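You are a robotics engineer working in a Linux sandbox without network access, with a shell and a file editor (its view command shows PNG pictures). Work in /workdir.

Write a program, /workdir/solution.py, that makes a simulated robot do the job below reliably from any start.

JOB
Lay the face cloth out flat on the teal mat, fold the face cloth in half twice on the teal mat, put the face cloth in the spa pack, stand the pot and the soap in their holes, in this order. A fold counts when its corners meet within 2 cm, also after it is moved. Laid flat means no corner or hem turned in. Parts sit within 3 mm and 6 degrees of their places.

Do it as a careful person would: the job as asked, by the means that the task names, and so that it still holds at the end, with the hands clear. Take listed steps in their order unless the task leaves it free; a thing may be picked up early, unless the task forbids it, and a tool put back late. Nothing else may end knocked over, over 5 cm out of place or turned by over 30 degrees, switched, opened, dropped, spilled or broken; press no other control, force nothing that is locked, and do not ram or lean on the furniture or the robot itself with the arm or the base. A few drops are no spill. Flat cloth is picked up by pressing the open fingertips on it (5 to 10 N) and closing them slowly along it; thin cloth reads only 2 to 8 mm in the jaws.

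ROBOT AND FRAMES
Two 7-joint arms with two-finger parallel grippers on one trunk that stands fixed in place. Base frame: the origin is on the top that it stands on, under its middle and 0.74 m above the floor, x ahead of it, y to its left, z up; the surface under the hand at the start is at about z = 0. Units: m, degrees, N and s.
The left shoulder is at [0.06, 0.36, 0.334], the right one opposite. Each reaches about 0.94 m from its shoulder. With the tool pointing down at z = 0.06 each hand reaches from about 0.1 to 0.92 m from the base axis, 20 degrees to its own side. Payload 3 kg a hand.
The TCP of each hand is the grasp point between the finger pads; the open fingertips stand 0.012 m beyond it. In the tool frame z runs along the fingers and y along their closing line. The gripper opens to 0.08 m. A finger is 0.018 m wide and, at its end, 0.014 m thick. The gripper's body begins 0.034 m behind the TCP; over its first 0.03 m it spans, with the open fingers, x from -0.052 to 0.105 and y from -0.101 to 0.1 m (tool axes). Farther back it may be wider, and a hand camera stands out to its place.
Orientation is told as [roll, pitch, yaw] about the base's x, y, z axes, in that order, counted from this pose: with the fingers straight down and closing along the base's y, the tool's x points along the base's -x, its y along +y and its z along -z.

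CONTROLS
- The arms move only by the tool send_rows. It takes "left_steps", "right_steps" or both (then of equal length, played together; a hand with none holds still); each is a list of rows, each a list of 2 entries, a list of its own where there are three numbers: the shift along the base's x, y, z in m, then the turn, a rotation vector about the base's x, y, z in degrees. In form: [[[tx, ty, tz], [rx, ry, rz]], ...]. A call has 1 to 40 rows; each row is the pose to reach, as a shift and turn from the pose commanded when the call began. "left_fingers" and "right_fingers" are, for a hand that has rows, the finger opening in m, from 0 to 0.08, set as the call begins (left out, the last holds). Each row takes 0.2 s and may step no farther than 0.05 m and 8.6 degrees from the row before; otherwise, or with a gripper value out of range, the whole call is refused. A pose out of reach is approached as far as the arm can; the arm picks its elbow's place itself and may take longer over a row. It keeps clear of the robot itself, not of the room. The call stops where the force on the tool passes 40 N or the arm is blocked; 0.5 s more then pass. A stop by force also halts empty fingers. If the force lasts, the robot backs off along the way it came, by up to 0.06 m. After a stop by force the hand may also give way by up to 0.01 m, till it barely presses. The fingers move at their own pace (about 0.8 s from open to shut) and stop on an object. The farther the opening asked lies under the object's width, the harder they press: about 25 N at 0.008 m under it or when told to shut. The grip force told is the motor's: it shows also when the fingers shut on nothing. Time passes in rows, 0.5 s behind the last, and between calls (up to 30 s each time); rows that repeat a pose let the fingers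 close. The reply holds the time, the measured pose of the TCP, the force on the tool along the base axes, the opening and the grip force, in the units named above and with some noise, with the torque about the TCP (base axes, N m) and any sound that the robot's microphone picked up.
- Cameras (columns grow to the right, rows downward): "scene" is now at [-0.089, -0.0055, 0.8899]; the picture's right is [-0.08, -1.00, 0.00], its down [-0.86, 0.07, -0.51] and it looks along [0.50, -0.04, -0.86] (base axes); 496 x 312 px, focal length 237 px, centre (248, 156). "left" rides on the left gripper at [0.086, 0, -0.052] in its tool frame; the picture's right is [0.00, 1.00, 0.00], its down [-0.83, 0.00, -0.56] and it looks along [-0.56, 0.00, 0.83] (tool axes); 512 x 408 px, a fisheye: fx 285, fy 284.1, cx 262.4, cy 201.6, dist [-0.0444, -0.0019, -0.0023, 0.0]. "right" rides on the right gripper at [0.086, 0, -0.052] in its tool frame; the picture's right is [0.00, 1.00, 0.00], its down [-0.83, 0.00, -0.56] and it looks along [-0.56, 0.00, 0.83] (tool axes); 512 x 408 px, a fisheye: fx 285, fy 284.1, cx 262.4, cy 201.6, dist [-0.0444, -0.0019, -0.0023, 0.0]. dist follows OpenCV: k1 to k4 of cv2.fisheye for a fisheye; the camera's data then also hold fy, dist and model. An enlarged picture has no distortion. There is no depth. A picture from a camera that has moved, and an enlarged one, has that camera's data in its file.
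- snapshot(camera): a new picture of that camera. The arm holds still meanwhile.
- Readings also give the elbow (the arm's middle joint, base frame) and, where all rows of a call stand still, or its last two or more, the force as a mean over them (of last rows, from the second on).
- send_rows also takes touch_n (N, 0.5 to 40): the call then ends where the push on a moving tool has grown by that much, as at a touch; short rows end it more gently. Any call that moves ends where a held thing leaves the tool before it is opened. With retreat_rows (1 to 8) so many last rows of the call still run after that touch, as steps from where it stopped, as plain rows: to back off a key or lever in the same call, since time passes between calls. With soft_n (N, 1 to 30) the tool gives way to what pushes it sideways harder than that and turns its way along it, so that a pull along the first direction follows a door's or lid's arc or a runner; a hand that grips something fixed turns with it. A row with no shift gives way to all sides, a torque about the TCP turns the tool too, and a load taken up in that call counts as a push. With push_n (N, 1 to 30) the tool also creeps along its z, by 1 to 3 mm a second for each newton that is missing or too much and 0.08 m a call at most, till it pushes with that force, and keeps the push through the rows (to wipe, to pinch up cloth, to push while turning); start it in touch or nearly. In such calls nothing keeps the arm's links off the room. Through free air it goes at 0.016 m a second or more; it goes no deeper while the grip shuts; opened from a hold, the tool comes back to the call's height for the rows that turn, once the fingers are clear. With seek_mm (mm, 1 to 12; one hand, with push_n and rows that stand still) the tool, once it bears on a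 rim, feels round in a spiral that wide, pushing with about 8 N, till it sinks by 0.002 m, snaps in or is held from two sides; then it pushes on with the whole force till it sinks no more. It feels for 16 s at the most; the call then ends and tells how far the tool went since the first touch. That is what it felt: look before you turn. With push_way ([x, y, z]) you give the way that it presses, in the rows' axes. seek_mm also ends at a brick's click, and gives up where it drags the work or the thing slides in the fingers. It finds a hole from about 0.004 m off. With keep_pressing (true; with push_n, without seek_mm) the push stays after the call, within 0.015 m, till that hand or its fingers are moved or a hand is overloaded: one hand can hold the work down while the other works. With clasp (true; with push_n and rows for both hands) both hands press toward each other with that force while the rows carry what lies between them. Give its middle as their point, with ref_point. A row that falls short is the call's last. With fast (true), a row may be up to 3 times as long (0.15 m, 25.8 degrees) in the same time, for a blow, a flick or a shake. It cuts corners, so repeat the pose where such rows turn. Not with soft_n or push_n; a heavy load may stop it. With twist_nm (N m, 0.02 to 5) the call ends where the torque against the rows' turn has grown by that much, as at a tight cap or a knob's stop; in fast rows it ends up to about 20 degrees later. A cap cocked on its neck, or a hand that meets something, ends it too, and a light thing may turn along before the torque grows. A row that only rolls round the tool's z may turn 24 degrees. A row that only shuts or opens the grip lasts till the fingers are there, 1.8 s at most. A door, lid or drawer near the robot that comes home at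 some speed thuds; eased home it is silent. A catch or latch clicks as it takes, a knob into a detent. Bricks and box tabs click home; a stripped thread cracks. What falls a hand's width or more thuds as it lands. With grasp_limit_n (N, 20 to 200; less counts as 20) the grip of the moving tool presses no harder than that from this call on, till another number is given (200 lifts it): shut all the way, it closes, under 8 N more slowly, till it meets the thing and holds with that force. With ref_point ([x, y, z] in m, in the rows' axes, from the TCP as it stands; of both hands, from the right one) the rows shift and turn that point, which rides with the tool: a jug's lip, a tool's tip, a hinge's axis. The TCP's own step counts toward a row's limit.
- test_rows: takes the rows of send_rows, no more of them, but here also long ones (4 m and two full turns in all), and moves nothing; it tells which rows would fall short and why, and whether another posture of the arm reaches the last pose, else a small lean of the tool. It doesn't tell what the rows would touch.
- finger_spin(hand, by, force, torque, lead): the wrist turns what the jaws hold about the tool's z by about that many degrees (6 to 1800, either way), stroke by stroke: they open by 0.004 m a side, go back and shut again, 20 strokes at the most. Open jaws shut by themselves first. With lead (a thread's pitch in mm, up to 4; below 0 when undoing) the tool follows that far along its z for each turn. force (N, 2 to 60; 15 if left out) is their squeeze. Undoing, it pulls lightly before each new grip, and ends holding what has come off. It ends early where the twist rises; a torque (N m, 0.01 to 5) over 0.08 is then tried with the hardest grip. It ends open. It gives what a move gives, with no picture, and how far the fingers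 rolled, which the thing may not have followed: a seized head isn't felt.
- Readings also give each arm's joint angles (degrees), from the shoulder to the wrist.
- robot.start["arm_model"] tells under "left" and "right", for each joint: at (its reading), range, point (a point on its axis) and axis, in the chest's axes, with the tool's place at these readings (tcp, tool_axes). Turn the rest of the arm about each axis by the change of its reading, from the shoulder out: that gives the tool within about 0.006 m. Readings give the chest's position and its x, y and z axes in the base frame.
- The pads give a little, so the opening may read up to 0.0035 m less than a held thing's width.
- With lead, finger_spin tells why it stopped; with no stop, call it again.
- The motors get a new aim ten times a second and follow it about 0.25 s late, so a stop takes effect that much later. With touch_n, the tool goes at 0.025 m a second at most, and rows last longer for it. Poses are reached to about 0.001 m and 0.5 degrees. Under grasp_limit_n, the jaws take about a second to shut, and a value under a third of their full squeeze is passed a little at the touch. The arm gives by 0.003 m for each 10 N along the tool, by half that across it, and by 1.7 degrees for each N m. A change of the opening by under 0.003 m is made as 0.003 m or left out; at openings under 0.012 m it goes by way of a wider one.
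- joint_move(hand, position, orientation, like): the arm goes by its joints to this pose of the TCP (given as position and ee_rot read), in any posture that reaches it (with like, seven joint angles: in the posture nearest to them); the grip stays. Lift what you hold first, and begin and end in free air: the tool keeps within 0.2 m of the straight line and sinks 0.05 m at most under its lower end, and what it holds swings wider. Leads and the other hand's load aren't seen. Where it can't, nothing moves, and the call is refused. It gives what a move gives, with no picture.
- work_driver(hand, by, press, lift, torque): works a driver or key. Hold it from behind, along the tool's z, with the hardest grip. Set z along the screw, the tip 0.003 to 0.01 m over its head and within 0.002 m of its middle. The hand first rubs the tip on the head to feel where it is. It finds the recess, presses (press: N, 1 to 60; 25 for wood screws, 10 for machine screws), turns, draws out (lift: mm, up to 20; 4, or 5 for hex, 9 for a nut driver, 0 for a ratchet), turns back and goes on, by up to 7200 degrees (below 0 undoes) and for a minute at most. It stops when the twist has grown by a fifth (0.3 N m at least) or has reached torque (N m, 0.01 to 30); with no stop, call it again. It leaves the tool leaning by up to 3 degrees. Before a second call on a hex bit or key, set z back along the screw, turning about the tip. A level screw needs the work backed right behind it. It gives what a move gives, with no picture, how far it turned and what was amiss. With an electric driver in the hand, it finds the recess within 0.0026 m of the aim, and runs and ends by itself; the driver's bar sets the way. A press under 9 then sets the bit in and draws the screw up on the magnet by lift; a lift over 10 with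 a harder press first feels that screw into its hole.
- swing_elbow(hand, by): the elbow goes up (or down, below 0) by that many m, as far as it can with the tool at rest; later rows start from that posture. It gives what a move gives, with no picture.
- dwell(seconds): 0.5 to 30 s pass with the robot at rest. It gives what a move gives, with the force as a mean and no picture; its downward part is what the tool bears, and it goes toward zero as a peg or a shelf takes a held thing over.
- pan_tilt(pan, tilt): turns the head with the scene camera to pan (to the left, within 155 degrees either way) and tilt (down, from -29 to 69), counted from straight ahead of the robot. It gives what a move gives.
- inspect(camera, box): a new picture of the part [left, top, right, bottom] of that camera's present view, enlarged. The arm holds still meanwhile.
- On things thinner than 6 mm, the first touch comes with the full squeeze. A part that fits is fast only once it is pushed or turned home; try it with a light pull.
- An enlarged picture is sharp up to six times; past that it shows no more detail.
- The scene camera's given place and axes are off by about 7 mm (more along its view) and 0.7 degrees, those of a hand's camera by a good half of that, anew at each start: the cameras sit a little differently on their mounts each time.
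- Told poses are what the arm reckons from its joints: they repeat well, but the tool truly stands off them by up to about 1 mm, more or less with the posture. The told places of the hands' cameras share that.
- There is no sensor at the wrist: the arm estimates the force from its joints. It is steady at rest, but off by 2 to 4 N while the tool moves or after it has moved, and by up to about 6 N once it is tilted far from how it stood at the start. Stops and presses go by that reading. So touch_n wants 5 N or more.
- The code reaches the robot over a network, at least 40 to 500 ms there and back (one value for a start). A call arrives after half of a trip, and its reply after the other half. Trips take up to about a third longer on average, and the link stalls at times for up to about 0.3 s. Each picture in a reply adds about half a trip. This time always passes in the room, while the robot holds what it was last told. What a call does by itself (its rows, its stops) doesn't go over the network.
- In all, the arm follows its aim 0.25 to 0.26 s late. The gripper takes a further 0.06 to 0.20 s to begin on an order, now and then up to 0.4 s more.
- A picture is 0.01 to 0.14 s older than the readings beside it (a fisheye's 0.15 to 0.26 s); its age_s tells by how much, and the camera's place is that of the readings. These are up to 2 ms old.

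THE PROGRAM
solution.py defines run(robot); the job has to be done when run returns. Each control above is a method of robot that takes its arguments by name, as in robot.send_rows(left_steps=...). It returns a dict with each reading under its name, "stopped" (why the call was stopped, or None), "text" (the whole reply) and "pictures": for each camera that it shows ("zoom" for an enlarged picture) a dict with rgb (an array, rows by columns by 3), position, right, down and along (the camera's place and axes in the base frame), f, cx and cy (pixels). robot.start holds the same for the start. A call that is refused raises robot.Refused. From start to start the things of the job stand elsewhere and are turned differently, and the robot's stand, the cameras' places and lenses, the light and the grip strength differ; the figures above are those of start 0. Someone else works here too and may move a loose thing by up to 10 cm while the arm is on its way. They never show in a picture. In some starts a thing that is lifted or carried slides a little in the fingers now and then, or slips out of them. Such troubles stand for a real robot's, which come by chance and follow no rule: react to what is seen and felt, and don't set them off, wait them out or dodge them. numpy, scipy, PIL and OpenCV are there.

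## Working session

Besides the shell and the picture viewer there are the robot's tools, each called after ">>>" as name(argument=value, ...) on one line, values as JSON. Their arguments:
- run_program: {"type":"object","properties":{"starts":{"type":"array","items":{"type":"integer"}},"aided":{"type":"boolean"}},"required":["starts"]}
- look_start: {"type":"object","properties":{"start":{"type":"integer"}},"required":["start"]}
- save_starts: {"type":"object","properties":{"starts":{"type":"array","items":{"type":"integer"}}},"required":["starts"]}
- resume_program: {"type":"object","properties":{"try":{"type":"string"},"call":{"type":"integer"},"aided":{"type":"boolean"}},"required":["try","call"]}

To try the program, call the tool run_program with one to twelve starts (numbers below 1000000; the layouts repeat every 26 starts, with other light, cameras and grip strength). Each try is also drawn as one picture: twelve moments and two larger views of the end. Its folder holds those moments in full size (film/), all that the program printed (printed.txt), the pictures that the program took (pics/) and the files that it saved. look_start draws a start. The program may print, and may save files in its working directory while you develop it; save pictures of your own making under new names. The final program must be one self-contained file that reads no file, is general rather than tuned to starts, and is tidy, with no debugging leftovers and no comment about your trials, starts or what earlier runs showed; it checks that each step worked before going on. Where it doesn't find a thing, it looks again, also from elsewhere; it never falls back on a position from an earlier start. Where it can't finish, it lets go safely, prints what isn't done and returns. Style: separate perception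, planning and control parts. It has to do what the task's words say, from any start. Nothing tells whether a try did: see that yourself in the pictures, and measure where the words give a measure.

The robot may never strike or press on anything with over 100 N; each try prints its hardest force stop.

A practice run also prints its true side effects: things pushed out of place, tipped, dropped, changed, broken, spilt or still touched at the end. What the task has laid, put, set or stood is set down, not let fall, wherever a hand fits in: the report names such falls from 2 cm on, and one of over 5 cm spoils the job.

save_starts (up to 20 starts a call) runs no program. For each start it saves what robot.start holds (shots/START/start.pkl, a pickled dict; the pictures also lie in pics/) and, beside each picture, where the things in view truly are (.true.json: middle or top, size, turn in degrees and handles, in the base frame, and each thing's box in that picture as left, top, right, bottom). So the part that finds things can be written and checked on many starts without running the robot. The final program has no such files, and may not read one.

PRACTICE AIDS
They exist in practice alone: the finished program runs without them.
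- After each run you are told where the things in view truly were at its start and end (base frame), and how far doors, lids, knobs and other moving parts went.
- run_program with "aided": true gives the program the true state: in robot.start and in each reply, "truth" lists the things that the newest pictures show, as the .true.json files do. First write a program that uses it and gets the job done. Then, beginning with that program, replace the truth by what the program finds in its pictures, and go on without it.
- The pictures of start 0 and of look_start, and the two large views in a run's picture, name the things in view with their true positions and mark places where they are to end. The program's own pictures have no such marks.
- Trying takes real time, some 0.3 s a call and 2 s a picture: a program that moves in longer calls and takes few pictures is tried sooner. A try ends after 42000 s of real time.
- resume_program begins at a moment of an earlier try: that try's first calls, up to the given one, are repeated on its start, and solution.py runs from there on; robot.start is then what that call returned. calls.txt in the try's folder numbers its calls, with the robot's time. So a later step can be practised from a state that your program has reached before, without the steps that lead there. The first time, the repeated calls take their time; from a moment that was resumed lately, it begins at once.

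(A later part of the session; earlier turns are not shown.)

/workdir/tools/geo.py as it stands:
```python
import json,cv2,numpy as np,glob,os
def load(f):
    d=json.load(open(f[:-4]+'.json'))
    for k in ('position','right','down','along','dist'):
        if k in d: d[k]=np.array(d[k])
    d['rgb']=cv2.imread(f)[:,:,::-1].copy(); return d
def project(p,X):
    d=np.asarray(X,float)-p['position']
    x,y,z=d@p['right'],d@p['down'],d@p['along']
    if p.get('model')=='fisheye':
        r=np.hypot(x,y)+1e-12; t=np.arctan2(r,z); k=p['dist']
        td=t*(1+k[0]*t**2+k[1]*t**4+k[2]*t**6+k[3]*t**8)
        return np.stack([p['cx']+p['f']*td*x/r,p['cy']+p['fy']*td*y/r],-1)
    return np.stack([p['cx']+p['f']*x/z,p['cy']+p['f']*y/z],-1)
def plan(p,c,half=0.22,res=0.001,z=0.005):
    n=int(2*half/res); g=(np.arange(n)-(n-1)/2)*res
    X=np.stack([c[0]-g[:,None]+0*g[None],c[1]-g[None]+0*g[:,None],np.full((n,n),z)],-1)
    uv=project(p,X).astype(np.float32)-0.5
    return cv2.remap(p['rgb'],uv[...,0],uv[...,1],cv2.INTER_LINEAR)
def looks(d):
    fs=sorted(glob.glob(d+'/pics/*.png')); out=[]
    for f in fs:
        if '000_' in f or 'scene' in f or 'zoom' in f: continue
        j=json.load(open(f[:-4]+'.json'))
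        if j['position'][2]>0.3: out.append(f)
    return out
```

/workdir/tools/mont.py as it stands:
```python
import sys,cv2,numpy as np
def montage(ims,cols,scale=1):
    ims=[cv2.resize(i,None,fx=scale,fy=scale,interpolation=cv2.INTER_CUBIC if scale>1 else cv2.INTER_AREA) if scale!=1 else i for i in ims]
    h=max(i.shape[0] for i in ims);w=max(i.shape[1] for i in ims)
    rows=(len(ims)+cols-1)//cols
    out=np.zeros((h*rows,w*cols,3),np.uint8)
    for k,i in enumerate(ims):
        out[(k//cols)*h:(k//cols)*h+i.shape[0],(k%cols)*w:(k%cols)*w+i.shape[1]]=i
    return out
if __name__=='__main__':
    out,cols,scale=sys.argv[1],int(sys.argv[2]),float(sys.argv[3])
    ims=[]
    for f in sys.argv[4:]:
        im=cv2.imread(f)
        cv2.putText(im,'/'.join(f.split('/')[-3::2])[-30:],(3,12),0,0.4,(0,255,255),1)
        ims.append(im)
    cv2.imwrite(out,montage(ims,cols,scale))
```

```bash
cd /workdir; cat src/parts/c_cloth.py src/parts/d_plan.py
```

```text
# ---- the cloth ----

@dataclass
class Corner:
    point: np.ndarray
    angle: float
    index: int


class Outline:
    """The cloth's outline from above: evenly spaced points, counter-clockwise."""
    STEP = 0.001

    def __init__(self, points, area):
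        ring = gaussian_filter1d(points, 1.5, axis=0, mode='wrap')
        ring = np.vstack([ring, ring[:1]])
        way = np.concatenate([[0], np.cumsum(np.linalg.norm(np.diff(ring, axis=0), axis=1))])
        self.points = np.stack([np.interp(np.arange(0, way[-1], self.STEP), way, ring[:, i]) for i in (0, 1)], 1)
        self.area = area
        self.box, self.size = enclosing_box(self.points)

    def stretch(self, first, last):
        return self.points[np.arange(first, last + 1) % len(self.points)]

    def between(self, a, b):
        return self.stretch(a.index, a.index + (b.index - a.index) % len(self.points))

    def line(self, first, last):
        points = self.stretch(first, last)
        along = np.linalg.svd(points - points.mean(0))[2][0]
        return points.mean(0), along * np.sign(along @ (points[-1] - points[0]))

    @cached_property
    def corners(self):
        """The sharp outward bends, each where the lines of its two hems cross."""
        ahead = np.roll(self.points, -22, 0) - self.points
        behind = self.points - np.roll(self.points, 22, 0)
        bend = (np.degrees(np.arctan2(*ahead.T[::-1]) - np.arctan2(*behind.T[::-1])) + 150) % 360 - 150
        peaks = (bend > 40) & (bend >= maximum_filter1d(bend, 51, mode='wrap'))
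        corners = []
        for i in np.flatnonzero(peaks):
            (p, into), (q, out) = self.line(i - 30, i - 6), self.line(i + 6, i + 30)
            crossing = p + into * np.linalg.lstsq(np.stack([into, -out], 1), q - p, rcond=None)[0][0]
            point = crossing if length(crossing - self.points[i]) < 0.006 else self.points[i]
            corners.append(Corner(point, 180 - (heading(out) - heading(into)) % 360, i))
        return corners

    def bulge(self, a, b):
        """How far the outline strays from the straight line between two corners."""
        return float(np.abs((self.between(a, b) - a.point) @ left_of(direction(b.point - a.point))).max())

    def ripple(self, a, b):
        """The size of the worst small kink in the hem between two corners."""
        hem = self.between(a, b)[8:-8] @ left_of(direction(b.point - a.point))
        return float(np.abs(hem - gaussian_filter1d(hem, 10, mode='nearest'))[8:-8].max()) if len(hem) > 30 else 0.0

    def depth(self, point):
        """How far inside the outline the point lies."""
        return cv2.pointPolygonTest(np.float32(self.points * 1000), (point * 1000).tolist(), True) / 1000

    def reach(self, point, way, width=0.009):
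        """How far the cloth extends from the point along a direction, within a lane of that half-width."""
        lane = self.points[np.abs((self.points - point) @ left_of(way)) < width]
        along = (lane - point) @ way
        return float(np.median(along[along > along.max() - 0.012])) if len(lane) else 0.0


def find_cloth(views, z, grid=TABLE):
    """The outline of what all views that see a point take for cloth there, at that height."""
    points = raised(grid.xy, z)
    seen = np.array([view.sees(points) for view in views])
    pink = np.array([view.shows('pink', points) for view in views])
    blobs = grid.blobs(tidy((pink | ~seen).all(0) & seen.any(0), 5), 0.05 * CLOTH ** 2)
    return Outline(*blobs[0]) if blobs else None


def cloth_in_tray(view, tray):
    outline = find_cloth([view], TRAY_RIM / 2, Grid.around(tray.centre, 0.24, 0.002))
    return outline if outline and tray.covers(outline.box.centre, TRAY) else None


def flat_corners(outline, slack=0.0):
    """The four corners, counter-clockwise, if the outline is that of the whole cloth lying flat."""
    corners = sorted(outline.corners, key=lambda corner: corner.angle)[:4]
    corners.sort(key=lambda corner: corner.index)
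    if len(corners) < 4 or outline.area < 0.96 * CLOTH ** 2:
        return None
    for a, b in zip(corners, corners[1:] + corners[:1]):
        if abs(length(a.point - b.point) - CLOTH) > 0.0095 + slack or not 68 < a.angle < 100:
            return None
        if outline.bulge(a, b) > 0.016 or outline.ripple(a, b) > 0.002:
            return None
    return np.array([corner.point for corner in corners])


@dataclass
class Stack:
    """Folded cloth. Its frame's x points from the first crease to the hems, and its y along that crease."""
    outline: Outline
    frame: Frame
    views: list
    top: float

    @classmethod
    def seen(cls, views, near, yaw, layers):
        outline = find_cloth(views, (layers - 1) * LAYER + 0.002, Grid.around(near, 0.24, 0.001))
        if outline is None:
            return None
        frame = Frame(outline.box.centre, nearest_turn(outline.box.yaw, yaw, 90))
        return cls(outline, frame, views, layers * LAYER - 0.001)

    def extent(self, axis, sign, lane):
        """How far the cloth reaches from the middle along one of its axes, in the lane at that offset."""
        start = self.frame.centre + self.frame.axes[1 - axis] * lane
        return self.outline.reach(start, self.frame.axes[axis] * sign, 0.006)

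    def ledge(self, axis, sign, lanes):
        """How far lower layers stick out from under the top one on that side, in those lanes."""
        way, aside = self.frame.axes[axis] * sign, self.frame.axes[1 - axis]
        rim = np.array([self.frame.centre + aside * lane + way * self.extent(axis, sign, lane) for lane in lanes])
        view = min(self.views, key=lambda view: length(view.place[:2] - rim.mean(0)))
        middle = raised(rim - way * 0.0185, self.top)
        offsets, strength = view.steps(view.light, middle, np.tile(way, (len(rim), 1)), 0.0155)
        found = strength > 0.045
        return 0.0185 - float(np.median(offsets[found])) if found.mean() > 0.5 else 0.0


def check_strip(strip):
    """The cloth must be folded in half, hem on hem."""
    widths = [strip.extent(0, 1, lane) + strip.extent(0, -1, lane) for lane in (-0.12, 0.12)]
    if strip.outline.area > 0.545 * CLOTH ** 2 or not 0.29 < strip.outline.size[0] < 0.33 or max(widths) > 0.158:
        raise Setback('the corners do not meet after the first fold')


def check_square(square):
    """The cloth must be folded in four, corner on corner."""
    if square.outline.size[0] > 0.19:
        raise Setback('the corners do not meet after the second fold')


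def check_in_bay(square, pack):
    bay = Frame(pack.world(BAY), pack.yaw)
    if np.abs(bay.local(square.outline.points)).max() > 0.11:
        raise Setback('the cloth does not lie within the bay')


# ======================================================================================
# Planning. A pose is (x, y, z, yaw, pitch, roll); a waypoint maps hands to poses; a path lists waypoints.
# ======================================================================================

SAFE_HEIGHT = 0.10
FINGERTIP = 0.012
GRIP_HEIGHT = 0.0275
CARRY_HEIGHT = 0.046
X, Y = np.eye(2)


def pose(xy, z, yaw, pitch=0.0):
    return np.array([*xy, z, yaw, pitch, 0.0])


PARKED = {'left': pose((0.52, 0.42), 0.29, -20), 'right': pose((0.56, -0.48), 0.29, 20)}


def solo(hand, *poses):
    return [{hand: each} for each in poses]


def at_height(waypoint, z):
    return {hand: np.array([*each[:2], z, *each[3:]]) for hand, each in waypoint.items()}


def at_least(waypoint, z):
    return {hand: np.array([*each[:2], max(each[2], z), *each[3:]]) for hand, each in waypoint.items()}


def natural_yaw(hand, xy, yaw, period=360):
    """The yaw, changed by whole periods to lie nearest to the middle of the wrist's range at that place."""
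    return nearest_turn(yaw, heading(xy - SHOULDER[hand]) + (-45 if hand == 'left' else 45), period)


def abreast(middle, gap, z, line=90.0):
    """Both hands side by side on a line, closing across it, with their cameras outward."""
    half = unit(line) * gap / 2
    return {'left': pose(middle + half, z, line - 180), 'right': pose(middle - half, z, line)}


def overhead(point, z, yaw, pitch=25):
    """The pose that puts the hand's camera above the point."""
    return pose(point + unit(yaw) * (unit(pitch) @ (0.086, -0.052)), z, yaw, pitch)


def interpolate(path, step, turn):
    """The path's waypoints after the first, filled in so that no hand steps or turns by more than that."""
    dense = []
    for a, b in zip(path, path[1:]):
        count = max(max(length((b[h] - a[h])[:3]) / step, np.abs(b[h] - a[h])[3:].sum() / turn) for h in a)
        count = int(np.ceil(count - 0.01))
        dense += [{h: a[h] + (b[h] - a[h]) * (i + 1) / count for h in a} for i in range(count)]
    return dense or path[-1:]


def orientation(each):
    return Rotation.from_euler('xyz', each[:2:-1], degrees=True)


def as_rows(waypoints, start):
    """The waypoints as the robot takes them: shifts and turns from the start."""
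    return {f'{hand}_steps': [[(way[hand] - first)[:3].tolist(),
                               (orientation(way[hand]) * orientation(first).inv()).as_rotvec(degrees=True).tolist()]
                              for way in waypoints] for hand, first in start.items()}


# ---- the tray ----

def clearing_shift(tray, limit):
    """A push, nearly square to the tray's left wall, that brings all of the tray to the right of the limit."""
    way = unit(np.clip(-73, tray.yaw - 198, tray.yaw - 162))
    return way * max(tray.world(box_corners(TRAY))[:, 1].max() - limit, 0) / -way[1]


def shove_path(tray, shift):
    """Open fingers, flat against the tray's left wall from outside or from inside, move it by the shift."""
    out = tray.axes[0] * -np.sign(shift @ tray.axes[0])
    touch = tray.world((TRAY[0] / 2 - 0.002, 0)) + out * 0.011
    return solo('left', *[pose(xy, 0.028, tray.yaw - 180)
                          for xy in (touch + out * 0.018, touch, touch + shift, touch + shift + out * 0.015)])


def tray_grip(tray, outline, side):
    """The spot on the cloth's corner in the tray's left near (side 1) or left far (side -1) angle."""
    points = np.minimum(tray.local(outline.points) * (1, side), np.array(TRAY) / 2)
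    corner = points[np.argmax(points.sum(1))]
    return tray.world(np.minimum(corner - (0.022, 0.018), (0.046, 0.083)) * (1, side))


def aside_of(grip, other):
    """Where the left hand takes its corner, to make room for the right hand at the other one."""
    way = left_of(direction(other - SHOULDER['right']))
    return grip + way * max(0.06, 0.19 - (grip - SHOULDER['right']) @ way)


# ---- laying the cloth out ----

@dataclass
class Hold:
    """Two spots at which to take the cloth, near the ends of what is taken for a hem."""
    left: np.ndarray
    right: np.ndarray
    inward: np.ndarray
    is_hem: bool

    @property
    def waypoint(self):
        span = self.left - self.right
        return abreast((self.left + self.right) / 2, length(span), 0, nearest_turn(heading(span), 90))

    @property
    def laying_way(self):
        """1 if the held hem is to end at the mat's far side, -1 at its near side."""
        return np.sign(self.inward @ left_of(self.left - self.right))


def spot_on_cloth(outline, ideal, jaw_line, opening):
    """The spot nearest to the ideal one at which both fingertips stand on the cloth."""
    tips = Frame(np.zeros(2), heading(jaw_line)).world(box_corners((opening, 0.018)))
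    for shift in sorted(Grid.around(np.zeros(2), 0.04, 0.002).xy.reshape(-1, 2), key=length):
        if all(outline.depth(ideal + shift + tip) > 0.001 for tip in tips):
            return ideal + shift
    return ideal


def holds(outline, opening, avoid, jitter):
    """Ways to take the cloth by two corners, those most like the ends of one hem first."""
    rated = []
    for a, b in itertools.permutations(outline.corners, 2):
        span = b.point - a.point
        inward = left_of(direction(span))
        if not 0.19 < length(span) < 0.37 or (outline.box.centre - a.point) @ inward < 0:
            continue
        flaw = (abs(a.angle - 88) + abs(b.angle - 88)) / 25 + abs(length(span) - CLOTH) / 0.02
        flaw += min(outline.bulge(a, b) / 0.015, 3)
        cost = flaw + 2 * abs(direction(span)[0]) + jitter()
        cost += 1.5 * sum(length(corner.point - spot) < 0.06 for corner in (a, b) for spot in avoid)
        rated.append((cost, flaw, a.point, b.point, inward))
    for _, flaw, a, b, inward in sorted(rated, key=lambda entry: entry[0]):
        along, inset = direction(b - a) * 0.016, inward * (0.003 + opening / 2)
        spots = [spot_on_cloth(outline, ideal, inward, opening) for ideal in (a + along + inset, b - along + inset)]
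        yield Hold(*sorted(spots, key=heading, reverse=True), inward, flaw < 2)


def lifting_path(hold, site):
    """Peel the cloth up by its held hem till it hangs at the side of the mat where the laying begins."""
    span, middle = hold.left - hold.right, (hold.left + hold.right) / 2
    line = nearest_turn(heading(span), 90)
    return [abreast(middle, length(span), 0.06, line), abreast(middle + hold.inward * 0.15, length(span), 0.25, line),
            abreast(site - X * hold.laying_way * 0.2, length(span), 0.33)]


def laying_path(site, way, gap, inset, release):
    """Draw the hanging cloth over the mat, lowering it, so that it comes to lie round the site."""
    end = site + X * way * (CLOTH / 2 - inset - 0.012 - (release - 0.05) / 2)
    return [abreast(end - X * way * back, gap, z)
            for back, z in ((0.31, 0.33), (0.30, 0.29), (0.05, release + 0.013), (0, release))]


def draping_path(hand, site, yaw):
    """Let the cloth hang from one hand and draw it out on the mat."""
    return solo(hand, *[pose(site + X * ahead, z, yaw) for ahead, z in ((0.16, 0.42), (0.16, 0.34), (-0.14, 0.05))])


# ---- folding and stowing it ----

def square_frame(corners):
    sides = np.roll(corners, -1, 0) - corners
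    return Frame(corners.mean(0), np.mean([nearest_turn(heading(side), 0, 90) for side in sides]))


def first_fold(outline, corners, site):
    """Lift the cloth by the middles of its side hems and lay it down double, the crease nearest."""
    frame = square_frame(corners)
    local = frame.local(corners)
    grips = []
    for side, ahead in ((1, 0.004), (-1, 0.006)):
        middle = frame.world(local[local[:, 1] * side > 0].mean(0) + (ahead, -side * 0.018))
        out = frame.axes[1] * side
        grips.append(middle - out * max(0.012 - outline.reach(middle, out), 0))
    grip = Hold(*grips, X, True).waypoint
    gap, crease = length(grips[0] - grips[1]), site - X * 0.06
    lift = [at_height(grip, 0.10), at_height(grip, 0.17), abreast(crease + X * 0.19, gap, 0.175)]
    return grip, lift, [abreast(crease + X * ahead, gap, z) for ahead, z in ((0.16, 0.15), (0.03, 0.041), (0, 0.026))]


def second_fold(strip, opening):
    """Take both layers at the strip's left end and turn them over onto its right end."""
    lane = strip.extent(0, 1, 0.12) - 0.06
    inset = 0.004 + opening / 2
    start = strip.frame.world((lane, strip.extent(1, 1, lane) - inset))
    end = strip.frame.world((lane, -strip.extent(1, -1, lane) + inset + opening / 2 + 0.016))
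    arc = ((0, 0), (0.03, 0.04), (0.25, 0.09), (0.5, 0.11), (0.75, 0.095), (0.95, 0.06), (1, 0.045))
    grip, *path = solo('left', *[pose(start + (end - start) * share, z, strip.frame.yaw) for share, z in arc])
    return grip, path


def stowing(square, pack, opening):
    """Take all layers at the open end, let them hang, and draw them down into the pack's bay."""
    lane, inset = 0.012, 0.006 + opening / 2
    frame, bay = square.frame, Frame(pack.world(BAY), nearest_turn(pack.yaw - 90, 0, 180))
    start = inset - square.extent(1, -1, lane)
    grip, *lift = solo('left', *[pose(frame.world((lane, start + ahead)), z, frame.yaw)
                                 for ahead, z in ((0, 0), (0, 0.06), (0.06, 0.14), (0.07, 0.22))])
    end = inset - 0.062
    lay = solo('left', *[pose(bay.world((lane, y)), z, bay.yaw)
                         for y, z in ((0.08, 0.22), (0.08, 0.145), (0.06, 0.12), (end + 0.015, 0.06), (end, 0.05))])
    return grip, lift + lay[:2], lay[2:]


# ---- the pot and the soap ----

def seating_yaw(pack, part):
    return natural_yaw('left', pack.world(part.hole), pack.yaw + part.jaw_line - 90, 180)


def grasping_yaw(part, frame, obstacles, opening, liked):
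    """A yaw near the liked one at which the fingers fit round the part."""
    if not part.is_round:
        return natural_yaw('left', frame.centre, frame.yaw - 90, 180)

    def merit(yaw):
        tips = frame.centre + np.outer((1, -1), unit(yaw + 90)) * (opening / 2 + 0.007)
        room = np.linalg.norm(obstacles[:, None] - tips, axis=-1).min()
        return min(room, 0.024) - abs(yaw - liked) * 1e-5

    return max((natural_yaw('left', frame.centre, liked + turn, 180) for turn in range(0, 180, 10)), key=merit)


def way_to_hole(pack, part, start):
    """Places on the way to the part's hole that keep it from passing over the cloth or the other hole."""
    side = np.sign(pack.local(start)[1]) * 0.165
    if pack.covers(start, PACK):
        detour = []
    elif side * part.hole[1] > 0:
        detour = [(part.hole[0], side)]
    else:
        detour = [(0.185, side), (0.185, part.hole[1])]
    return [start, *pack.world([*detour, part.hole])]
```

```bash
cd /workdir; cat src/parts/e_arms.py
```

```text
# ======================================================================================
# Control
# ======================================================================================

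class Arms:
    """The robot, led by paths."""

    def __init__(self, robot):
        self.robot, self.state = robot, dict(robot.start)
        self.cameras = {name: Camera() for name in ('scene', *HANDS)}

    def call(self, control, **arguments):
        try:
            reply = getattr(self.robot, control)(**arguments)
        except self.robot.Refused as refusal:
            raise Setback(f'{control} was refused: {refusal}') from refusal
        self.state.update(reply)
        return reply

    def pose(self, hand):
        position, (roll, pitch, yaw) = np.array(self.state[f'{hand}_position']), self.state[f'{hand}_ee_rot']
        return np.array([*position, natural_yaw(hand, position[:2], yaw), pitch, roll])

    def where(self, hands):
        return {hand: self.pose(hand) for hand in hands}

    def width(self, hand):
        return self.state[f'{hand}_width']

    def holds(self, hand):
        return self.width(hand) > 0.0018 and self.state[f'{hand}_grip_force'] > 4

    def look(self, camera):
        picture = self.call('snapshot', camera=camera)['pictures'][camera]
        return View(picture, self.cameras[camera], orientation(self.pose(camera)) if camera in HANDS else None)

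    def fill_in(self, path, step, turn):
        path = [{hand: np.array([*each[:3], natural_yaw(hand, each[:2], each[3]), *each[4:]])
                 for hand, each in waypoint.items()} for waypoint in path]
        return interpolate([self.where(path[0]), *path], step, turn)

    def can_follow(self, path):
        rows = as_rows(self.fill_in(path, 0.15, 40)[:40], self.where(path[0]))
        return 'fall short' not in self.call('test_rows', **rows)['text']

    def send(self, waypoints, opening=None, **options):
        """One call's worth of waypoints; tells whether the call ended early, at a touch that was asked for."""
        rows = as_rows(waypoints, self.where(waypoints[0]))
        fingers = {} if opening is None else {f'{hand}_fingers': float(opening) for hand in waypoints[0]}
        reason = self.call('send_rows', **rows, **fingers, **options)['stopped']
        if reason and ('left the tool' in reason or not {'touch_n', 'seek_mm'} & set(options)):
            raise Setback(reason)
        return bool(reason)

    def move(self, path, step=0.04, opening=None, **options):
        """Follow the path; tells whether a touch ended the move."""
        waypoints = self.fill_in(path, step, 8)
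        for first in range(0, len(waypoints), 40):
            batch = waypoints[first:first + 40]
            if self.send(batch, None if first else opening, **options):
                return True
            if any(length((self.pose(hand) - goal)[:3]) > 0.012 for hand, goal in batch[-1].items()):
                raise Setback('a pose is out of reach')
        return False

    def stay(self, hands, rows=1, opening=None, **options):
        return self.send([self.where(hands)] * rows, opening, **options)

    def route(self, goal):
        return [at_least(self.where(goal), SAFE_HEIGHT), at_least(goal, SAFE_HEIGHT), goal]

    def travel(self, goal, opening=None):
        """Go there by way of a safe height."""
        self.move(self.route(goal), 0.045, opening)

    def park(self, hands=HANDS):
        away = {hand: PARKED[hand] for hand in hands if length((self.pose(hand) - PARKED[hand])[:3]) > 0.02}
        if away:
            self.travel(away)

    def make_way_for(self, hands):
        self.park([hand for hand in HANDS if hand not in hands])

    def visit(self, hand, goal, opening=None):
        """One hand goes there, with the other one out of its way."""
        self.make_way_for([hand])
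        self.travel({hand: goal}, opening)

    def feel_down(self, hands, floor):
        """Go straight down till the hands touch something or reach the floor; tells whether they touched."""
        return self.move([at_height(self.where(hands), floor)], 0.01, touch_n=6)

    def rise(self, hands, by):
        self.move([{hand: each + (0, 0, by, 0, 0, 0) for hand, each in self.where(hands).items()}], 0.02)

    def pinch(self, grip, opening, push=8, least=0.0025):
        """Press the open fingertips on the cloth and close them along it; they must hold that much of it."""
        hands = list(grip)
        self.travel(at_height(grip, 0.065), opening)
        self.feel_down(hands, FINGERTIP + 0.003)
        for _ in range(4):
            before = self.where(hands)
            self.stay(hands, 3, push_n=push)
            if all(before[hand][2] - self.pose(hand)[2] < 0.004 for hand in hands):
                break
        self.stay(hands, 1, 0, push_n=push)
        stalled = [hand for hand in hands if self.state[f'{hand}_grip_force'] < 12]
        if stalled:
            self.rise(stalled, 0.002)
            self.stay(stalled, 2, 0)
        if any(self.width(hand) < least for hand in hands):
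            self.stay(hands, 1, opening)
            raise Setback('the fingers caught too little of the cloth')


class Lookout:
    """Takes the cameras to where they can find and measure things."""

    def __init__(self, arms):
        self.arms = arms
        self.mat = None
        self.last_seen = {}

    def wide_views(self):
        """Views of the table from one place after another."""
        yield self.arms.look('scene')
        self.arms.park()
        yield self.arms.look('scene')
        for hand, places in (('left', ((0.42, 0.30), (0.52, 0.50), (0.50, 0.0))), ('right', ((0.42, -0.33),))):
            for place in places:
                self.arms.visit(hand, overhead(np.array(place), 0.33, 0))
                yield self.arms.look(hand)

    def locate(self, name, spot, measure):
        """Measure the thing where it was last seen, else wherever a wide view spots it."""
        for guess in itertools.chain([self.last_seen.get(name)], map(spot, self.wide_views())):
            found = None if guess is None else measure(guess)
            if found is not None:
                self.last_seen[name] = found
                return found
        raise Setback(f'the {name} is nowhere to be seen')

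    def above(self, point, z=0.25):
        hand = 'left' if point[1] > self.mat.centre[1] - 0.15 else 'right'
        self.arms.visit(hand, overhead(point, z, 0 if hand == 'left' else 90))
        return self.arms.look(hand)

    def both_above(self, point, yaw=90, pitch=0):
        self.arms.travel({hand: pose(point + Y * side * 0.145, 0.29, -side * yaw, pitch)
                          for hand, side in zip(HANDS, (1, -1))})
        return [self.arms.look(hand) for hand in HANDS]

    def survey(self):
        """Find the mat, and by its edges how the hands' cameras sit."""
        def measure(mat):
            views = self.both_above(mat.centre + X * 0.06, 0, 15)
            views += self.both_above(mat.centre, 90) + self.both_above(mat.centre, 170)
            return calibrate(views, mat)

        self.mat = self.locate('mat', find_mat, measure)

    @staticmethod
    def home_in(guess, look, spot):
        """Look at the guess till what is spotted lies there; gives its frame, or None, and the last view."""
        for _ in range(3):
            view = look(guess.centre)
            found = spot(view, guess.centre)
            if found is None or length(found.centre - guess.centre) < 0.04:
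                return found, view
            guess = found
        return None, view

    def pack(self):
        def measure(guess):
            pack, view = self.home_in(guess, self.above, lambda view, _: find_pack(view))
            return pack and fit_pack(view, pack)

        return self.locate('pack', find_pack, measure)

    def tray(self):
        """The tray's frame, and the cloth's outline if it lies in there. From afar, the cloth marks the tray."""
        cloth = None

        def spot(view):
            outline = find_cloth([view], TRAY_RIM / 2)
            return outline and outline.box

        def measure(guess):
            nonlocal cloth
            tray, view = self.home_in(guess, self.above, find_tray)
            cloth = tray and cloth_in_tray(view, tray)
            return tray

        return self.locate('tray', spot, measure), cloth

    def cloth(self, near):
        """The cloth's outline, and the views that it comes from."""
        views = self.both_above(near)
        seen = find_cloth(views, LAYER)
        if seen is None or length(seen.box.centre - near) > 0.15:
            views = []
            for view in self.wide_views():
                seen = find_cloth([view], 3 * LAYER)
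                if seen is not None:
                    views = [self.above(seen.box.centre, 0.3)]
                    break
        outline = views and find_cloth(views, LAYER - 0.001, Grid.around(seen.box.centre, 0.26, 0.001))
        if not outline:
            raise Setback('the cloth is nowhere to be seen')
        return outline, views

    def stack(self, near, yaw, layers):
        """The folded cloth, from straight above."""
        for _ in range(3):
            self.arms.visit('left', overhead(near + unit(yaw) * 0.02, 0.25, yaw))
            stack = Stack.seen([self.arms.look('left')], near, yaw, layers)
            if stack is None:
                break
            if length(stack.frame.centre - near) < 0.04:
                return stack
            near = stack.frame.centre
        raise Setback('the folded cloth is not where it was left')

    def close_up(self, point, yaw, z=0.0):
        self.arms.visit('left', overhead(point, SAFE_HEIGHT + z, yaw))
        return self.arms.look('left')

    def hole(self, pack, part):
        """The pack's frame as it best tells the part's hole."""
        view = self.close_up(pack.world(part.hole), seating_yaw(pack, part))
        return fit_hole(view, pack, part) or pack

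    def part(self, part):
        """Where the part stands, from two views that also tell the height of its foot."""
        def spot(view, _=None):
            return spot_part(view, part, part.height)

        def look(point, aside=-0.06):
            self.arms.visit('left', overhead(point + Y * aside, 0.15, 0))
            return self.arms.look('left')

        def measure(guess):
            guess, view = self.home_in(guess, look, spot)
            if guess is None:
                return None
            views = [view, look(guess.centre, 0.06)]
            starts = [spot_part(view, part, z + part.height) for z in (0, HOLE_FLOOR, INSERT_TOP)]
            fits = [fit_part(views, part, start or guess, lift=True) for start in starts]
            frame, share = max(fits, key=lambda fit: fit[1])
            return frame if share > 0.45 else None

        return self.locate(part.name, spot, measure)

    def held(self, part):
        """Where the part sits in the left hand, from the grasp point, along and across the jaws."""
        x, y, z, yaw = self.arms.pose('left')[:4]
        jaws = Frame(np.array([x, y]), yaw)
        frame, share = fit_part([self.arms.look('left')], part, Frame(jaws.centre, yaw + 90, z - GRIP_HEIGHT), True)
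        return jaws.local(frame.centre) if share > 0.5 else None
```

```bash
cd /workdir; cat src/parts/f_job.py src/parts/z_dev.py src/x21.py; cat tools/off.py
```

```text
# ======================================================================================
# The job
# ======================================================================================

class ClothWork:
    """Takes the cloth from its tray to the pack."""
    ROUNDS = 4
    LAYS = 9

    def __init__(self, arms, lookout):
        self.arms, self.lookout = arms, lookout
        self.chance = np.random.default_rng(0)
        self.site = self.tray = self.pack = None
        self.tray_moved = np.zeros(2)
        self.last_held = []

    def choose_site(self):
        """A place near the mat's middle that leaves the fingers room beside the pack."""
        (x, y), self.pack = self.lookout.mat.centre, self.lookout.pack()
        beside_pack = self.pack.world(box_corners(PACK))[:, 1].min() - 0.195
        self.site = np.array([x, np.clip(beside_pack, y - 0.02, y + 0.01)])

    def shove_tray(self, wanted, tolerance):
        """Move the tray till the shift that is still wanted is small; gives the cloth's outline if it is in there."""
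        self.tray, cloth = self.lookout.tray()
        for _ in range(3):
            before, shift = self.tray, wanted()
            if length(shift) < tolerance:
                break
            path = shove_path(before, shift)
            self.arms.visit('left', at_height(path[0], 0.065)['left'], 0.08)
            if not self.arms.feel_down(['left'], path[0]['left'][2]):
                self.arms.move(path, 0.02)
                self.lookout.last_seen['tray'] = replace(before, centre=before.centre + shift)
            self.tray, cloth = self.lookout.tray()
            self.tray_moved += self.tray.centre - before.centre
        return cloth

    def clear_tray(self):
        return self.shove_tray(lambda: clearing_shift(self.tray, self.site[1] - 0.19), 0.008)

    def restore_tray(self):
        if length(self.tray_moved) > 0.025:
            self.shove_tray(lambda: -self.tray_moved, 0.025)
        if length(self.tray_moved) > 0.045:
            raise Setback('the tray is not back in its place')

    def set_down(self):
        """Lay whatever the hands still hold of the cloth on the mat."""
        holding = [hand for hand in HANDS if self.arms.holds(hand)]
        if not holding:
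            return
        hand, other = holding[0], HANDS[holding[0] == 'left']
        self.arms.stay([other], 1, 0.05)
        self.arms.park([other])
        self.drape(hand)

    def drape(self, hand):
        yaw = self.arms.pose(hand)[3]
        path = draping_path(hand, self.site, natural_yaw(hand, self.site, yaw, 180))
        try:
            self.arms.move([at_least(self.arms.where([hand]), 0.3), path[0]])
            self.arms.move(path, 0.035)
        finally:
            self.let_go([hand])

    def let_go(self, hands, opening=0.05):
        self.arms.stay(hands, 1, opening)
        self.last_held = [self.arms.pose(hand)[:2] for hand in hands]

    def stretch(self, widest):
        """Draw the hands apart till the cloth between them is taut; gives the gap to keep."""
        left, right = self.arms.where(HANDS).values()
        self.arms.move([abreast((left + right)[:2] / 2, widest, left[2])], 0.005, touch_n=6)
        return length((self.arms.pose('left') - self.arms.pose('right'))[:2]) - 0.004

    def lay(self, way, gap, inset, release):
        start, *path = laying_path(self.site, way, gap, inset, release)
        self.arms.move([start])
        self.arms.move(path, 0.035)
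        self.let_go(HANDS)

    def lay_from_tray(self, outline, extra):
        """Take the two corners at the tray's left side, one after the other, and lay the cloth out."""
        arms, tray = self.arms, self.tray
        near, far = tray_grip(tray, outline, 1), tray_grip(tray, outline, -1)
        arms.park(['right'])
        grips = solo('left', pose(near, 0.026, tray.yaw - 90), pose(near, 0.026, tray.yaw + 90))
        grip = next((grip for grip in grips if arms.can_follow(arms.route(grip))), grips[0])
        arms.travel(at_height(grip, 0.12), 0.036 + extra)
        outline = cloth_in_tray(arms.look('left'), tray)
        if outline is None or length(tray_grip(tray, outline, 1) - near) > 0.025:
            raise Setback('the cloth has moved')
        arms.pinch(grip, 0.036 + extra)
        aside = aside_of(near, far)
        pulls = [[at_height(grip, 0.07), {'left': pose(aside, 0.10, tray.yaw - turn)}] for turn in (110, 150, 190, 250)]
        arms.move(next((pull for pull in pulls if arms.can_follow(pull)), pulls[-1]), 0.03)

        arms.travel({'right': pose(far - tray.axes[1] * 0.03, 0.16, tray.yaw + 90)}, 0.04 + extra)
        outline = cloth_in_tray(arms.look('right'), tray)
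        if outline and length(tray_grip(tray, outline, -1) - far) < 0.04:
            far = tray_grip(tray, outline, -1)
        grip = {'right': pose(far, 0, tray.yaw + 90)}
        arms.pinch(grip, 0.04 + extra)
        arms.move([at_height(grip, 0.10)], 0.03)

        left, right = (each[:2] for each in arms.where(HANDS).values())
        middle, gap, line = (left + right) / 2, length(left - right), nearest_turn(heading(left - right), 150)
        arms.move([abreast(middle + (0.03, 0.04), gap, 0.22, line - 15),
                   abreast(middle + (0.05, 0.08), gap, 0.34, max(90, line - 35)),
                   abreast(self.site - X * 0.14, gap, 0.34)])
        self.lay(1, self.stretch(0.29), 0.04, 0.065)

    def lay_again(self, outline, attempt):
        """Take the cloth by what looks like a hem and lay it anew; failing that, draw it out by one corner."""
        opening = 0.035 + 0.004 * (attempt % 3) * (attempt > 2)
        in_pack = self.pack.covers(outline.box.centre, PACK)
        options = holds(outline, opening, self.last_held, lambda: self.chance.uniform(0, 0.4 * attempt))
        for hold in itertools.islice(options, 0 if in_pack else 4):
            if self.arms.can_follow(self.arms.route(at_height(hold.waypoint, 0.02))):
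                self.arms.pinch(hold.waypoint, opening)
                self.arms.move(lifting_path(hold, self.site))
                gap = length(hold.left - hold.right) if hold.is_hem else self.stretch(0.33)
                self.lay(hold.laying_way, gap, 0.003 + opening / 2, 0.05)
                return
        self.draw_out(outline, opening)

    def draw_out(self, outline, opening):
        tips = [corner.point for corner in outline.corners] or [outline.points[0]]
        tip = max(tips, key=lambda point: point[0] + self.chance.uniform(0, 0.15))
        inward = direction(outline.box.centre - tip)
        spot = spot_on_cloth(outline, tip + inward * (0.015 + opening / 2), inward, opening)
        hand = 'left' if spot[1] > self.site[1] - 0.1 else 'right'
        self.arms.make_way_for([hand])
        self.arms.pinch({hand: pose(spot, 0, natural_yaw(hand, spot, heading(inward) - 90, 180))}, opening)
        self.drape(hand)

    def lies_on_site(self, corners):
        frame = square_frame(corners)
        return abs(frame.yaw) < 20 and all(self.lookout.mat.covers(corner, (MAT, MAT)) for corner in corners)

    def flatten(self, mind_tray):
        """Lay the cloth out till it is seen to lie flat on the mat; gives its outline and corners."""
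        for attempt in range(self.LAYS):
            try:
                in_tray = self.clear_tray() if mind_tray else None
                if in_tray:
                    self.lay_from_tray(in_tray, 0.004 * min(attempt, 2))
                outline = self.lookout.cloth(self.site)[0]
                corners = flat_corners(outline, 0.004 * (attempt > 2))
                if corners is not None and self.lies_on_site(corners):
                    return outline, corners
                mind_tray = self.tray.covers(outline.box.centre, TRAY)
                if not mind_tray:
                    self.lay_again(outline, attempt)
            except Setback:
                self.set_down()
                mind_tray = True
        raise Setback('the cloth does not lie flat')

    def fold_once(self, outline, corners):
        grip, lift, lay = first_fold(outline, corners, self.site)
        self.arms.pinch(grip, 0.04)
        self.arms.move(lift, 0.03)
        self.arms.move(lay, 0.025)
        self.let_go(HANDS)
        outline, views = self.lookout.cloth(self.site)
        return Stack.seen(views, outline.box.centre, 0, 2)

    def fold_twice(self, strip):
        grip, path = second_fold(strip, 0.052)
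        self.arms.park(['right'])
        self.arms.pinch(grip, 0.052, 10, least=0.0072)
        self.arms.move(path, 0.02)
        self.let_go(['left'], 0.07)
        return self.lookout.stack(strip.frame.world((0, -0.075)), strip.frame.yaw, 4)

    def stow(self, square):
        self.pack = self.lookout.pack()
        square = self.lookout.stack(square.frame.centre, square.frame.yaw, 4)
        grip, carry, lay = stowing(square, self.pack, 0.08)
        self.arms.pinch(grip, 0.08, 12, least=0.0125)
        self.arms.move(carry, 0.03)
        self.arms.move(lay, 0.025)
        self.let_go(['left'], 0.08)
        self.pack = self.lookout.pack()
        return self.lookout.stack(self.pack.world(BAY), lay[-1]['left'][3], 5)

    def carry_out(self):
        """Flatten, fold, fold and stow; whatever comes out badly sends the cloth back to the first step."""
        for turn in range(self.ROUNDS):
            flat = self.flatten(mind_tray=turn == 0)
            try:
                strip = self.fold_once(*flat)
                check_strip(strip)
                square = self.fold_twice(strip)
                check_square(square)
                stowed = self.stow(square)
                check_square(stowed)
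                check_in_bay(stowed, self.pack)
                return
            except Setback as setback:
                trouble = setback
                self.set_down()
        raise trouble


class PartWork:
    """Stands the pot or the soap in its hole."""
    TRIES = 5
    OPENING = 0.052

    def __init__(self, arms, lookout, part):
        self.arms, self.lookout, self.part = arms, lookout, part

    def obstacles(self, pack):
        points = [pack.world(box_outline(PACK)[0])]
        if self.part is POT:
            try:
                points.append(self.lookout.part(SOAP).world(SOAP.outline()[0]))
            except Setback:
                pass
        return np.vstack(points)

    def pick(self, frame, yaw):
        """Grasp the part; gives how it is seen to sit in the fingers."""
        arms, part = self.arms, self.part
        frame, share = fit_part([self.lookout.close_up(frame.centre, yaw, frame.z)], part, frame)
        if not part.is_round:
            yaw = nearest_turn(frame.yaw - 90, yaw, 180)
        arms.move(solo('left', pose(frame.centre, frame.z + 0.06, yaw)), opening=self.OPENING)
        again, share_again = fit_part([arms.look('left')], part, frame)
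        if min(share, share_again) < 0.45 or length(again.centre - frame.centre) > 0.006:
            raise Setback(f'the {part.name} has moved')
        arms.feel_down(['left'], frame.z + GRIP_HEIGHT)
        if arms.pose('left')[2] > frame.z + GRIP_HEIGHT + 0.005:
            raise Setback(f'the fingers do not fit round the {part.name}')
        arms.stay(['left'], 3, 0, grasp_limit_n=20)
        if abs(arms.width('left') - part.size[0]) > 0.004:
            raise Setback(f'the fingers missed the {part.name}')
        return self.lookout.held(part)

    def insert(self, pack, grasped):
        arms, part = self.arms, self.part
        x, y, _, yaw = arms.pose('left')[:4]
        places, goal_yaw = way_to_hole(pack, part, np.array([x, y])), seating_yaw(pack, part)
        yaws = [yaw] + [goal_yaw] * (len(places) - 1)
        arms.move(solo('left', *[pose(xy, CARRY_HEIGHT + GRIP_HEIGHT, yaw) for xy, yaw in zip(places, yaws)]), 0.03)
        held = self.lookout.held(part)
        offset = np.zeros(2) if held is None or grasped is None else held - (grasped[0], 0)
        arms.move(solo('left', pose(Frame(places[-1], goal_yaw).world(-offset), 0.06, goal_yaw)), 0.01)
        seated = HOLE_FLOOR + GRIP_HEIGHT
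        arms.feel_down(['left'], seated - 0.002)
        if arms.pose('left')[2] > seated + 0.009:
            arms.stay(['left'], 3, push_n=8, seek_mm=5)
            arms.feel_down(['left'], seated - 0.002)
        self.let_go()

    def let_go(self):
        self.arms.stay(['left'], 3, min(self.arms.width('left') + 0.008, 0.08))
        self.arms.rise(['left'], 0.04)

    def set_down(self):
        if self.arms.holds('left'):
            self.arms.feel_down(['left'], GRIP_HEIGHT - 0.005)
        self.let_go()

    def is_seated(self, pack):
        """Whether the part is seen at its hole and its top is felt to be as low as it belongs."""
        arms, part = self.arms, self.part
        hole, yaw = pack.world(part.hole), seating_yaw(pack, part)
        frame, share = fit_part([self.lookout.close_up(hole, yaw)], part, Frame(hole, pack.yaw, HOLE_FLOOR))
        if share < 0.4 or length(frame.centre - hole) > 0.008:
            return False
        top = HOLE_FLOOR + part.height + FINGERTIP
        arms.move(solo('left', pose(hole, top + 0.025, yaw)), opening=0)
        touched = arms.feel_down(['left'], top - 0.004)
        felt = arms.pose('left')[2]
        arms.rise(['left'], 0.04)
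        return touched and felt < top + 0.003

    def carry_out(self):
        trouble = None
        for _ in range(self.TRIES):
            try:
                pack = self.lookout.hole(self.lookout.pack(), self.part)
                obstacles = self.obstacles(pack)
                frame = self.lookout.part(self.part)
                if not pack.covers(frame.centre, PACK):
                    frame = replace(frame, z=0.0)
                yaw = grasping_yaw(self.part, frame, obstacles, self.OPENING, seating_yaw(pack, self.part))
                self.insert(pack, self.pick(frame, yaw))
                if self.is_seated(pack):
                    return
                trouble = Setback(f'the {self.part.name} does not sit in its hole')
            except Setback as setback:
                trouble = setback
                self.set_down()
            self.lookout.last_seen[self.part.name] = Frame(self.arms.pose('left')[:2])
        raise trouble


def run(robot):
    arms = Arms(robot)
    lookout = Lookout(arms)
    cloth = ClothWork(arms, lookout)
    steps = [('find the mat', lookout.survey),
             ('find the pack', cloth.choose_site),
             ('lay out, fold and stow the cloth', cloth.carry_out),
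             ('stand the pot in its hole', PartWork(arms, lookout, POT).carry_out),
             ('stand the soap in its hole', PartWork(arms, lookout, SOAP).carry_out)]
    for index, (name, step) in enumerate(steps):
        try:
            step()
        except Setback as setback:
            print(f'Not done: {name} ({setback})')
            if index < 2:
                break
    for name, step in (('put the tray back', cloth.restore_tray), ('take the hands clear', arms.park)):
        try:
            step()
        except Setback as setback:
            print(f'Not done: {name} ({setback})')


# ---- development wrapper (not part of the program) ----
import os, pickle, time, traceback
DEV = dict(n=0, rec=[], tag='', truth={}, log=open('log.txt', 'w'), arms=None, start=int(os.getcwd().split('start')[-1]))
def say(*a):
    t = DEV['arms'].state['t'] if DEV['arms'] else 0
    DEV['log'].write(f"{DEV['n']:4d} {t:6.1f} " + ' '.join(str(x) for x in a) + '\n'); DEV['log'].flush()
def mm(v): return np.round(np.asarray(v, float) * 1000).astype(int).tolist()
def true(name, key='centre'): return next((t for t in DEV['truth'] if t['name'] == name and key in t), None)
def cloth_truth():
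    t = true('face cloth')
    if not t: return ''
    c = np.array(t['own_corners']); xy = c[:, :2]
    far = max(length(a - b) for a in xy for b in xy)
    if t['lies_open'] > 0.65: d = 'sides %s mid %s' % (mm([length(xy[i] - xy[i - 1]) for i in range(4)]), mm(xy.mean(0)))
    elif far > 0.1: d = 'c0-c3 %s c1-c2 %s' % (mm(c[0] - c[3]), mm(c[1] - c[2]))
    else: d = 'x %s y %s z %s SPREAD %d' % (mm(xy[:, 0] - xy[:, 0].mean()), mm(xy[:, 1] - xy[:, 1].mean()), mm(c[:, 2]), round(far * 1000))
    return 'TRUE open %.2f top %d %s' % (t['lies_open'], t['top_z'] * 1000, d)
_call = Arms.call
def call(self, control, **kw):
    DEV['arms'] = self; DEV['n'] += 1
    r = _call(self, control, **kw)
    if r.get('pictures'):
        DEV['truth'] = r.get('truth') or []
        cam = kw.get('camera')
        DEV['rec'].append(dict(n=DEV['n'], t=self.state['t'], control=control, camera=cam, tag=DEV['tag'], truth=DEV['truth'], width=self.width('left'),
                               pose=self.pose(cam) if cam in HANDS else None))
    for l in r['text'].split('\n'):
        if l and not l.startswith(('t:', 'left_', 'right_', 'left j', 'right j', 'chest', 'head', 'truth', 'stops so far', 'every row')) and 'changed by as much' not in l and control not in ('snapshot', 'inspect'):
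            say('   TXT', control, l[:170])
    return r
Arms.call = call
_init = Setback.__init__
def _sinit(self, *a): _init(self, *a); say('SETBACK', *a)
Setback.__init__ = _sinit
def dump():
    pickle.dump(dict(rec=DEV['rec'], notes=DEV.get('notes', []), cams={k: (c.cast, c.mount) for k, c in DEV['arms'].cameras.items()}), open('rec.pkl', 'wb'))
def wrap(cls, name, after=None, tag=False):
    f = getattr(cls, name)
    def g(self, *a, **k):
        if tag: DEV['tag'] = name; say('>>', name)
        r = f(self, *a, **k)
        if after:
            try: after(self, r, *a, **k)
            except Setback: raise
            except Exception: say('DEVERR', traceback.format_exc())
        return r
    setattr(cls, name, g)
def fr(f): return '%s %.1f z%.1f' % (np.round(f.centre * 1000, 1).tolist(), f.yaw, f.z * 1000)
def tr(name):
    t = true(name); return 'TRUE %s %s tilt %s foot %s' % (mm(t['centre'][:2]), t['yaw'], t['tilt'], t['foot_top_z'][0]) if t else ''
FULL = {'pot': 'night cream pot', 'soap': 'boxed soap'}
def zoom(view, cam, point, half):
    px = view.project(raised(point + box_corners((2 * half, 2 * half)), 0.012)); lo, hi = px.min(0), px.max(0)
    box = [int(max(lo[0], 0)), int(max(lo[1], 0)), int(min(hi[0], 511)), int(min(hi[1], 407))]
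    if box[2] - box[0] > 20 and box[3] - box[1] > 20: DEV['arms'].call('inspect', camera=cam, box=box)
def stack_text(s):
    return 'size %s area %.3f ledge x+ %s y- %s y+ %s' % (mm(s.outline.size), s.outline.area / 0.09, mm(s.ledge(0, 1, np.linspace(-.06, -.02, 9))), mm(s.ledge(1, -1, np.linspace(0.02, .06, 9))), mm(s.ledge(1, 1, np.linspace(0.02, .06, 9))))
def after_cloth(self, r, *a):
    o = r[0]
    say('cloth area %.3f' % (o.area / 0.09), 'corners', [(mm(c.point), round(c.angle)) for c in o.corners], 'flat' if flat_corners(o) is not None else '', cloth_truth()); dump()
def after_stack(self, s, near, yaw, layers):
    say('stack', layers, stack_text(s), cloth_truth()); zoom(s.views[0], 'left', s.frame.centre, 0.10); dump()
def after_fold1(self, s, *a):
    say('RES fold1', stack_text(s), 'w', mm([s.extent(0, 1, l) + s.extent(0, -1, l) for l in (0.12, -0.12)]), cloth_truth())
    for v, cam, side in zip(s.views, HANDS, (1, -1)): zoom(v, cam, s.frame.world((0, side * 0.10)), 0.09)
def after_pinch(self, r, grip, *a, **k):
    say('pinch', *['%s %s w%.1f g%.0f' % (h[0], mm(self.pose(h)[:3]), self.width(h) * 1000, self.state[h + '_grip_force']) for h in grip])
wrap(Lookout, 'survey', lambda s, r: say('mat', fr(s.mat), true('teal mat', 'top')), True)
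wrap(Lookout, 'pack', lambda s, r: say('pack', fr(r), tr('spa pack')))
wrap(Lookout, 'hole', lambda s, r, p, part: say('hole', fr(r), 'same' if r is p else '', tr('spa pack')))
wrap(Lookout, 'tray', lambda s, r: say('tray', fr(r[0]), bool(r[1]), tr('face cloth tray')))
wrap(Lookout, 'part', lambda s, r, p: say(p.name, fr(r), tr(FULL[p.name])))
wrap(Lookout, 'held', lambda s, r, p: say('held', None if r is None else np.round(r * 1000, 1), 'tcp', np.round(s.arms.pose('left')[:4] * [1000, 1000, 1000, 1], 1).tolist(), tr(FULL[p.name])))
wrap(Lookout, 'cloth', after_cloth); wrap(Lookout, 'stack', after_stack); wrap(Arms, 'pinch', after_pinch)
wrap(Arms, 'feel_down', lambda s, r, hands, floor: DEV['tag'] in ('insert', 'is_seated', 'pick') and say('felt', r, round(s.pose('left')[2] * 1000, 1)))
for _n in ('lay_from_tray', 'lay_again', 'draw_out', 'drape', 'restore_tray'): wrap(ClothWork, _n, None, True)
wrap(ClothWork, 'stretch', lambda s, r, w: say('stretched', mm(r)))
wrap(ClothWork, 'flatten', lambda s, r, *a, **k: say('RES flat', cloth_truth()))
wrap(ClothWork, 'fold_once', after_fold1, True)
wrap(ClothWork, 'fold_twice', lambda s, r, *a: say('RES fold2', stack_text(r), cloth_truth()), True)
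wrap(ClothWork, 'stow', lambda s, r, *a: say('RES stow', stack_text(r), 'off', mm(r.frame.centre - s.pack.world(BAY)), cloth_truth()), True)
wrap(PartWork, 'pick', None, True); wrap(PartWork, 'insert', None, True)
def after_seated(s, r, pack):
    t, p = true(FULL[s.part.name]), true('spa pack')
    say('RES seated', s.part.name, r, tr(FULL[s.part.name]), t and p and np.round((Frame(np.array(p['centre'][:2]), p['yaw']).local(t['centre'][:2]) - s.part.hole) * 1000, 1)); dump()
wrap(PartWork, 'is_seated', after_seated, True)
_run = run
def run(robot):
    t0 = time.time()
    try: _run(robot)
    except Exception: say('ERROR', traceback.format_exc()); raise
    finally:
        say('END real %d s' % (time.time() - t0))
        if DEV['arms']: dump()
ClothWork.ROUNDS, ClothWork.LAYS, PartWork.TRIES = 2, 5, 3
"""Offline helpers: load the program's parts and saved pictures."""
import sys,glob,json,os,types,numpy as np,cv2
sys.path.insert(0,'/workdir/tools')
from geo import load
from mont import montage
from scipy.spatial.transform import Rotation as Rot
M=types.ModuleType('M'); sys.modules['M']=M
exec(compile(''.join(open(f).read() for f in sorted(glob.glob('/workdir/src/parts/[a-y]_*.py'))),'main','exec'),M.__dict__)
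CAM=np.array([[0,1,0],[-0.829,0,-0.559],[-0.559,0,0.829]]); DOWN=np.diag([-1.,1,-1])
def view(f,cams):
    p=load(f); kind=f[:-4].split('_')[-1]
    if kind in('scene','zoom'): return M.View(p,cams['scene'])
    T=np.array([p['right'],p['down'],p['along']]).T@CAM
    return M.View(p,cams[kind],Rot.from_matrix(T@DOWN))
def cams(): return {k:M.Camera() for k in('scene','left','right')}
def truth(s,n,k='centre'):
    return next((t for t in json.load(open(f'/workdir/shots/{s%26}/pics/000_scene.true.json'))['things'] if t['name']==n and k in t),None)
def plan(v,c,half,res,z):
    n=int(2*half/res); g=(np.arange(n)-(n-1)/2)*res
    X=np.stack([c[0]-g[:,None]+0*g[None],c[1]-g[None]+0*g[:,None],np.full((n,n),z)],-1)
    uv=v.project(X).astype(np.float32)-0.5
    im=cv2.remap(np.asarray(v.picture['rgb'],np.uint8),uv[...,0],uv[...,1],cv2.INTER_CUBIC)[:,:,::-1].copy()
    return im,(lambda p:(int(round((c[1]-p[1])/res+(n-1)/2)),int(round((c[0]-p[0])/res+(n-1)/2))))
import pickle
class Run:
    """A try made with the development wrapper."""
    def __init__(s,d):
        s.d=d if d.startswith('/') else '/workdir/runs/'+d; s.start=int(s.d.split('start')[-1]); R=pickle.load(open(s.d+'/rec.pkl','rb')); s.rec=R['rec']; s.notes=R.get('notes')
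        s.cams={k:M.Camera(c,m) for k,(c,m) in R['cams'].items()}; s.log=open(s.d+'/log.txt').read().split('\n')
    def file(s,r): return '%s/pics/%03d_%s.png'%(s.d,r['n'],'zoom' if r['control']=='inspect' else r['camera'])
    def view(s,r): return M.View(load(s.file(r)),s.cams[r['camera']],None if r['pose'] is None else M.orientation(r['pose']))
    def at(s,n): return next(r for r in s.rec if r['n']==n)
    def lines(s,pat):
        import re; return [(int(l[:4]),l) for l in s.log if re.search(pat,l) and l[:4].strip().isdigit()]
def tru(r,name,key='centre'): return next((t for t in r['truth'] if t['name']==name and key in t),None)
def runs(*ns): return [Run(d) for n in ns for d in sorted(glob.glob('/workdir/runs/%03d_start*'%n),key=lambda d:int(d.split('start')[-1])) if os.path.exists(d+'/rec.pkl')]
```

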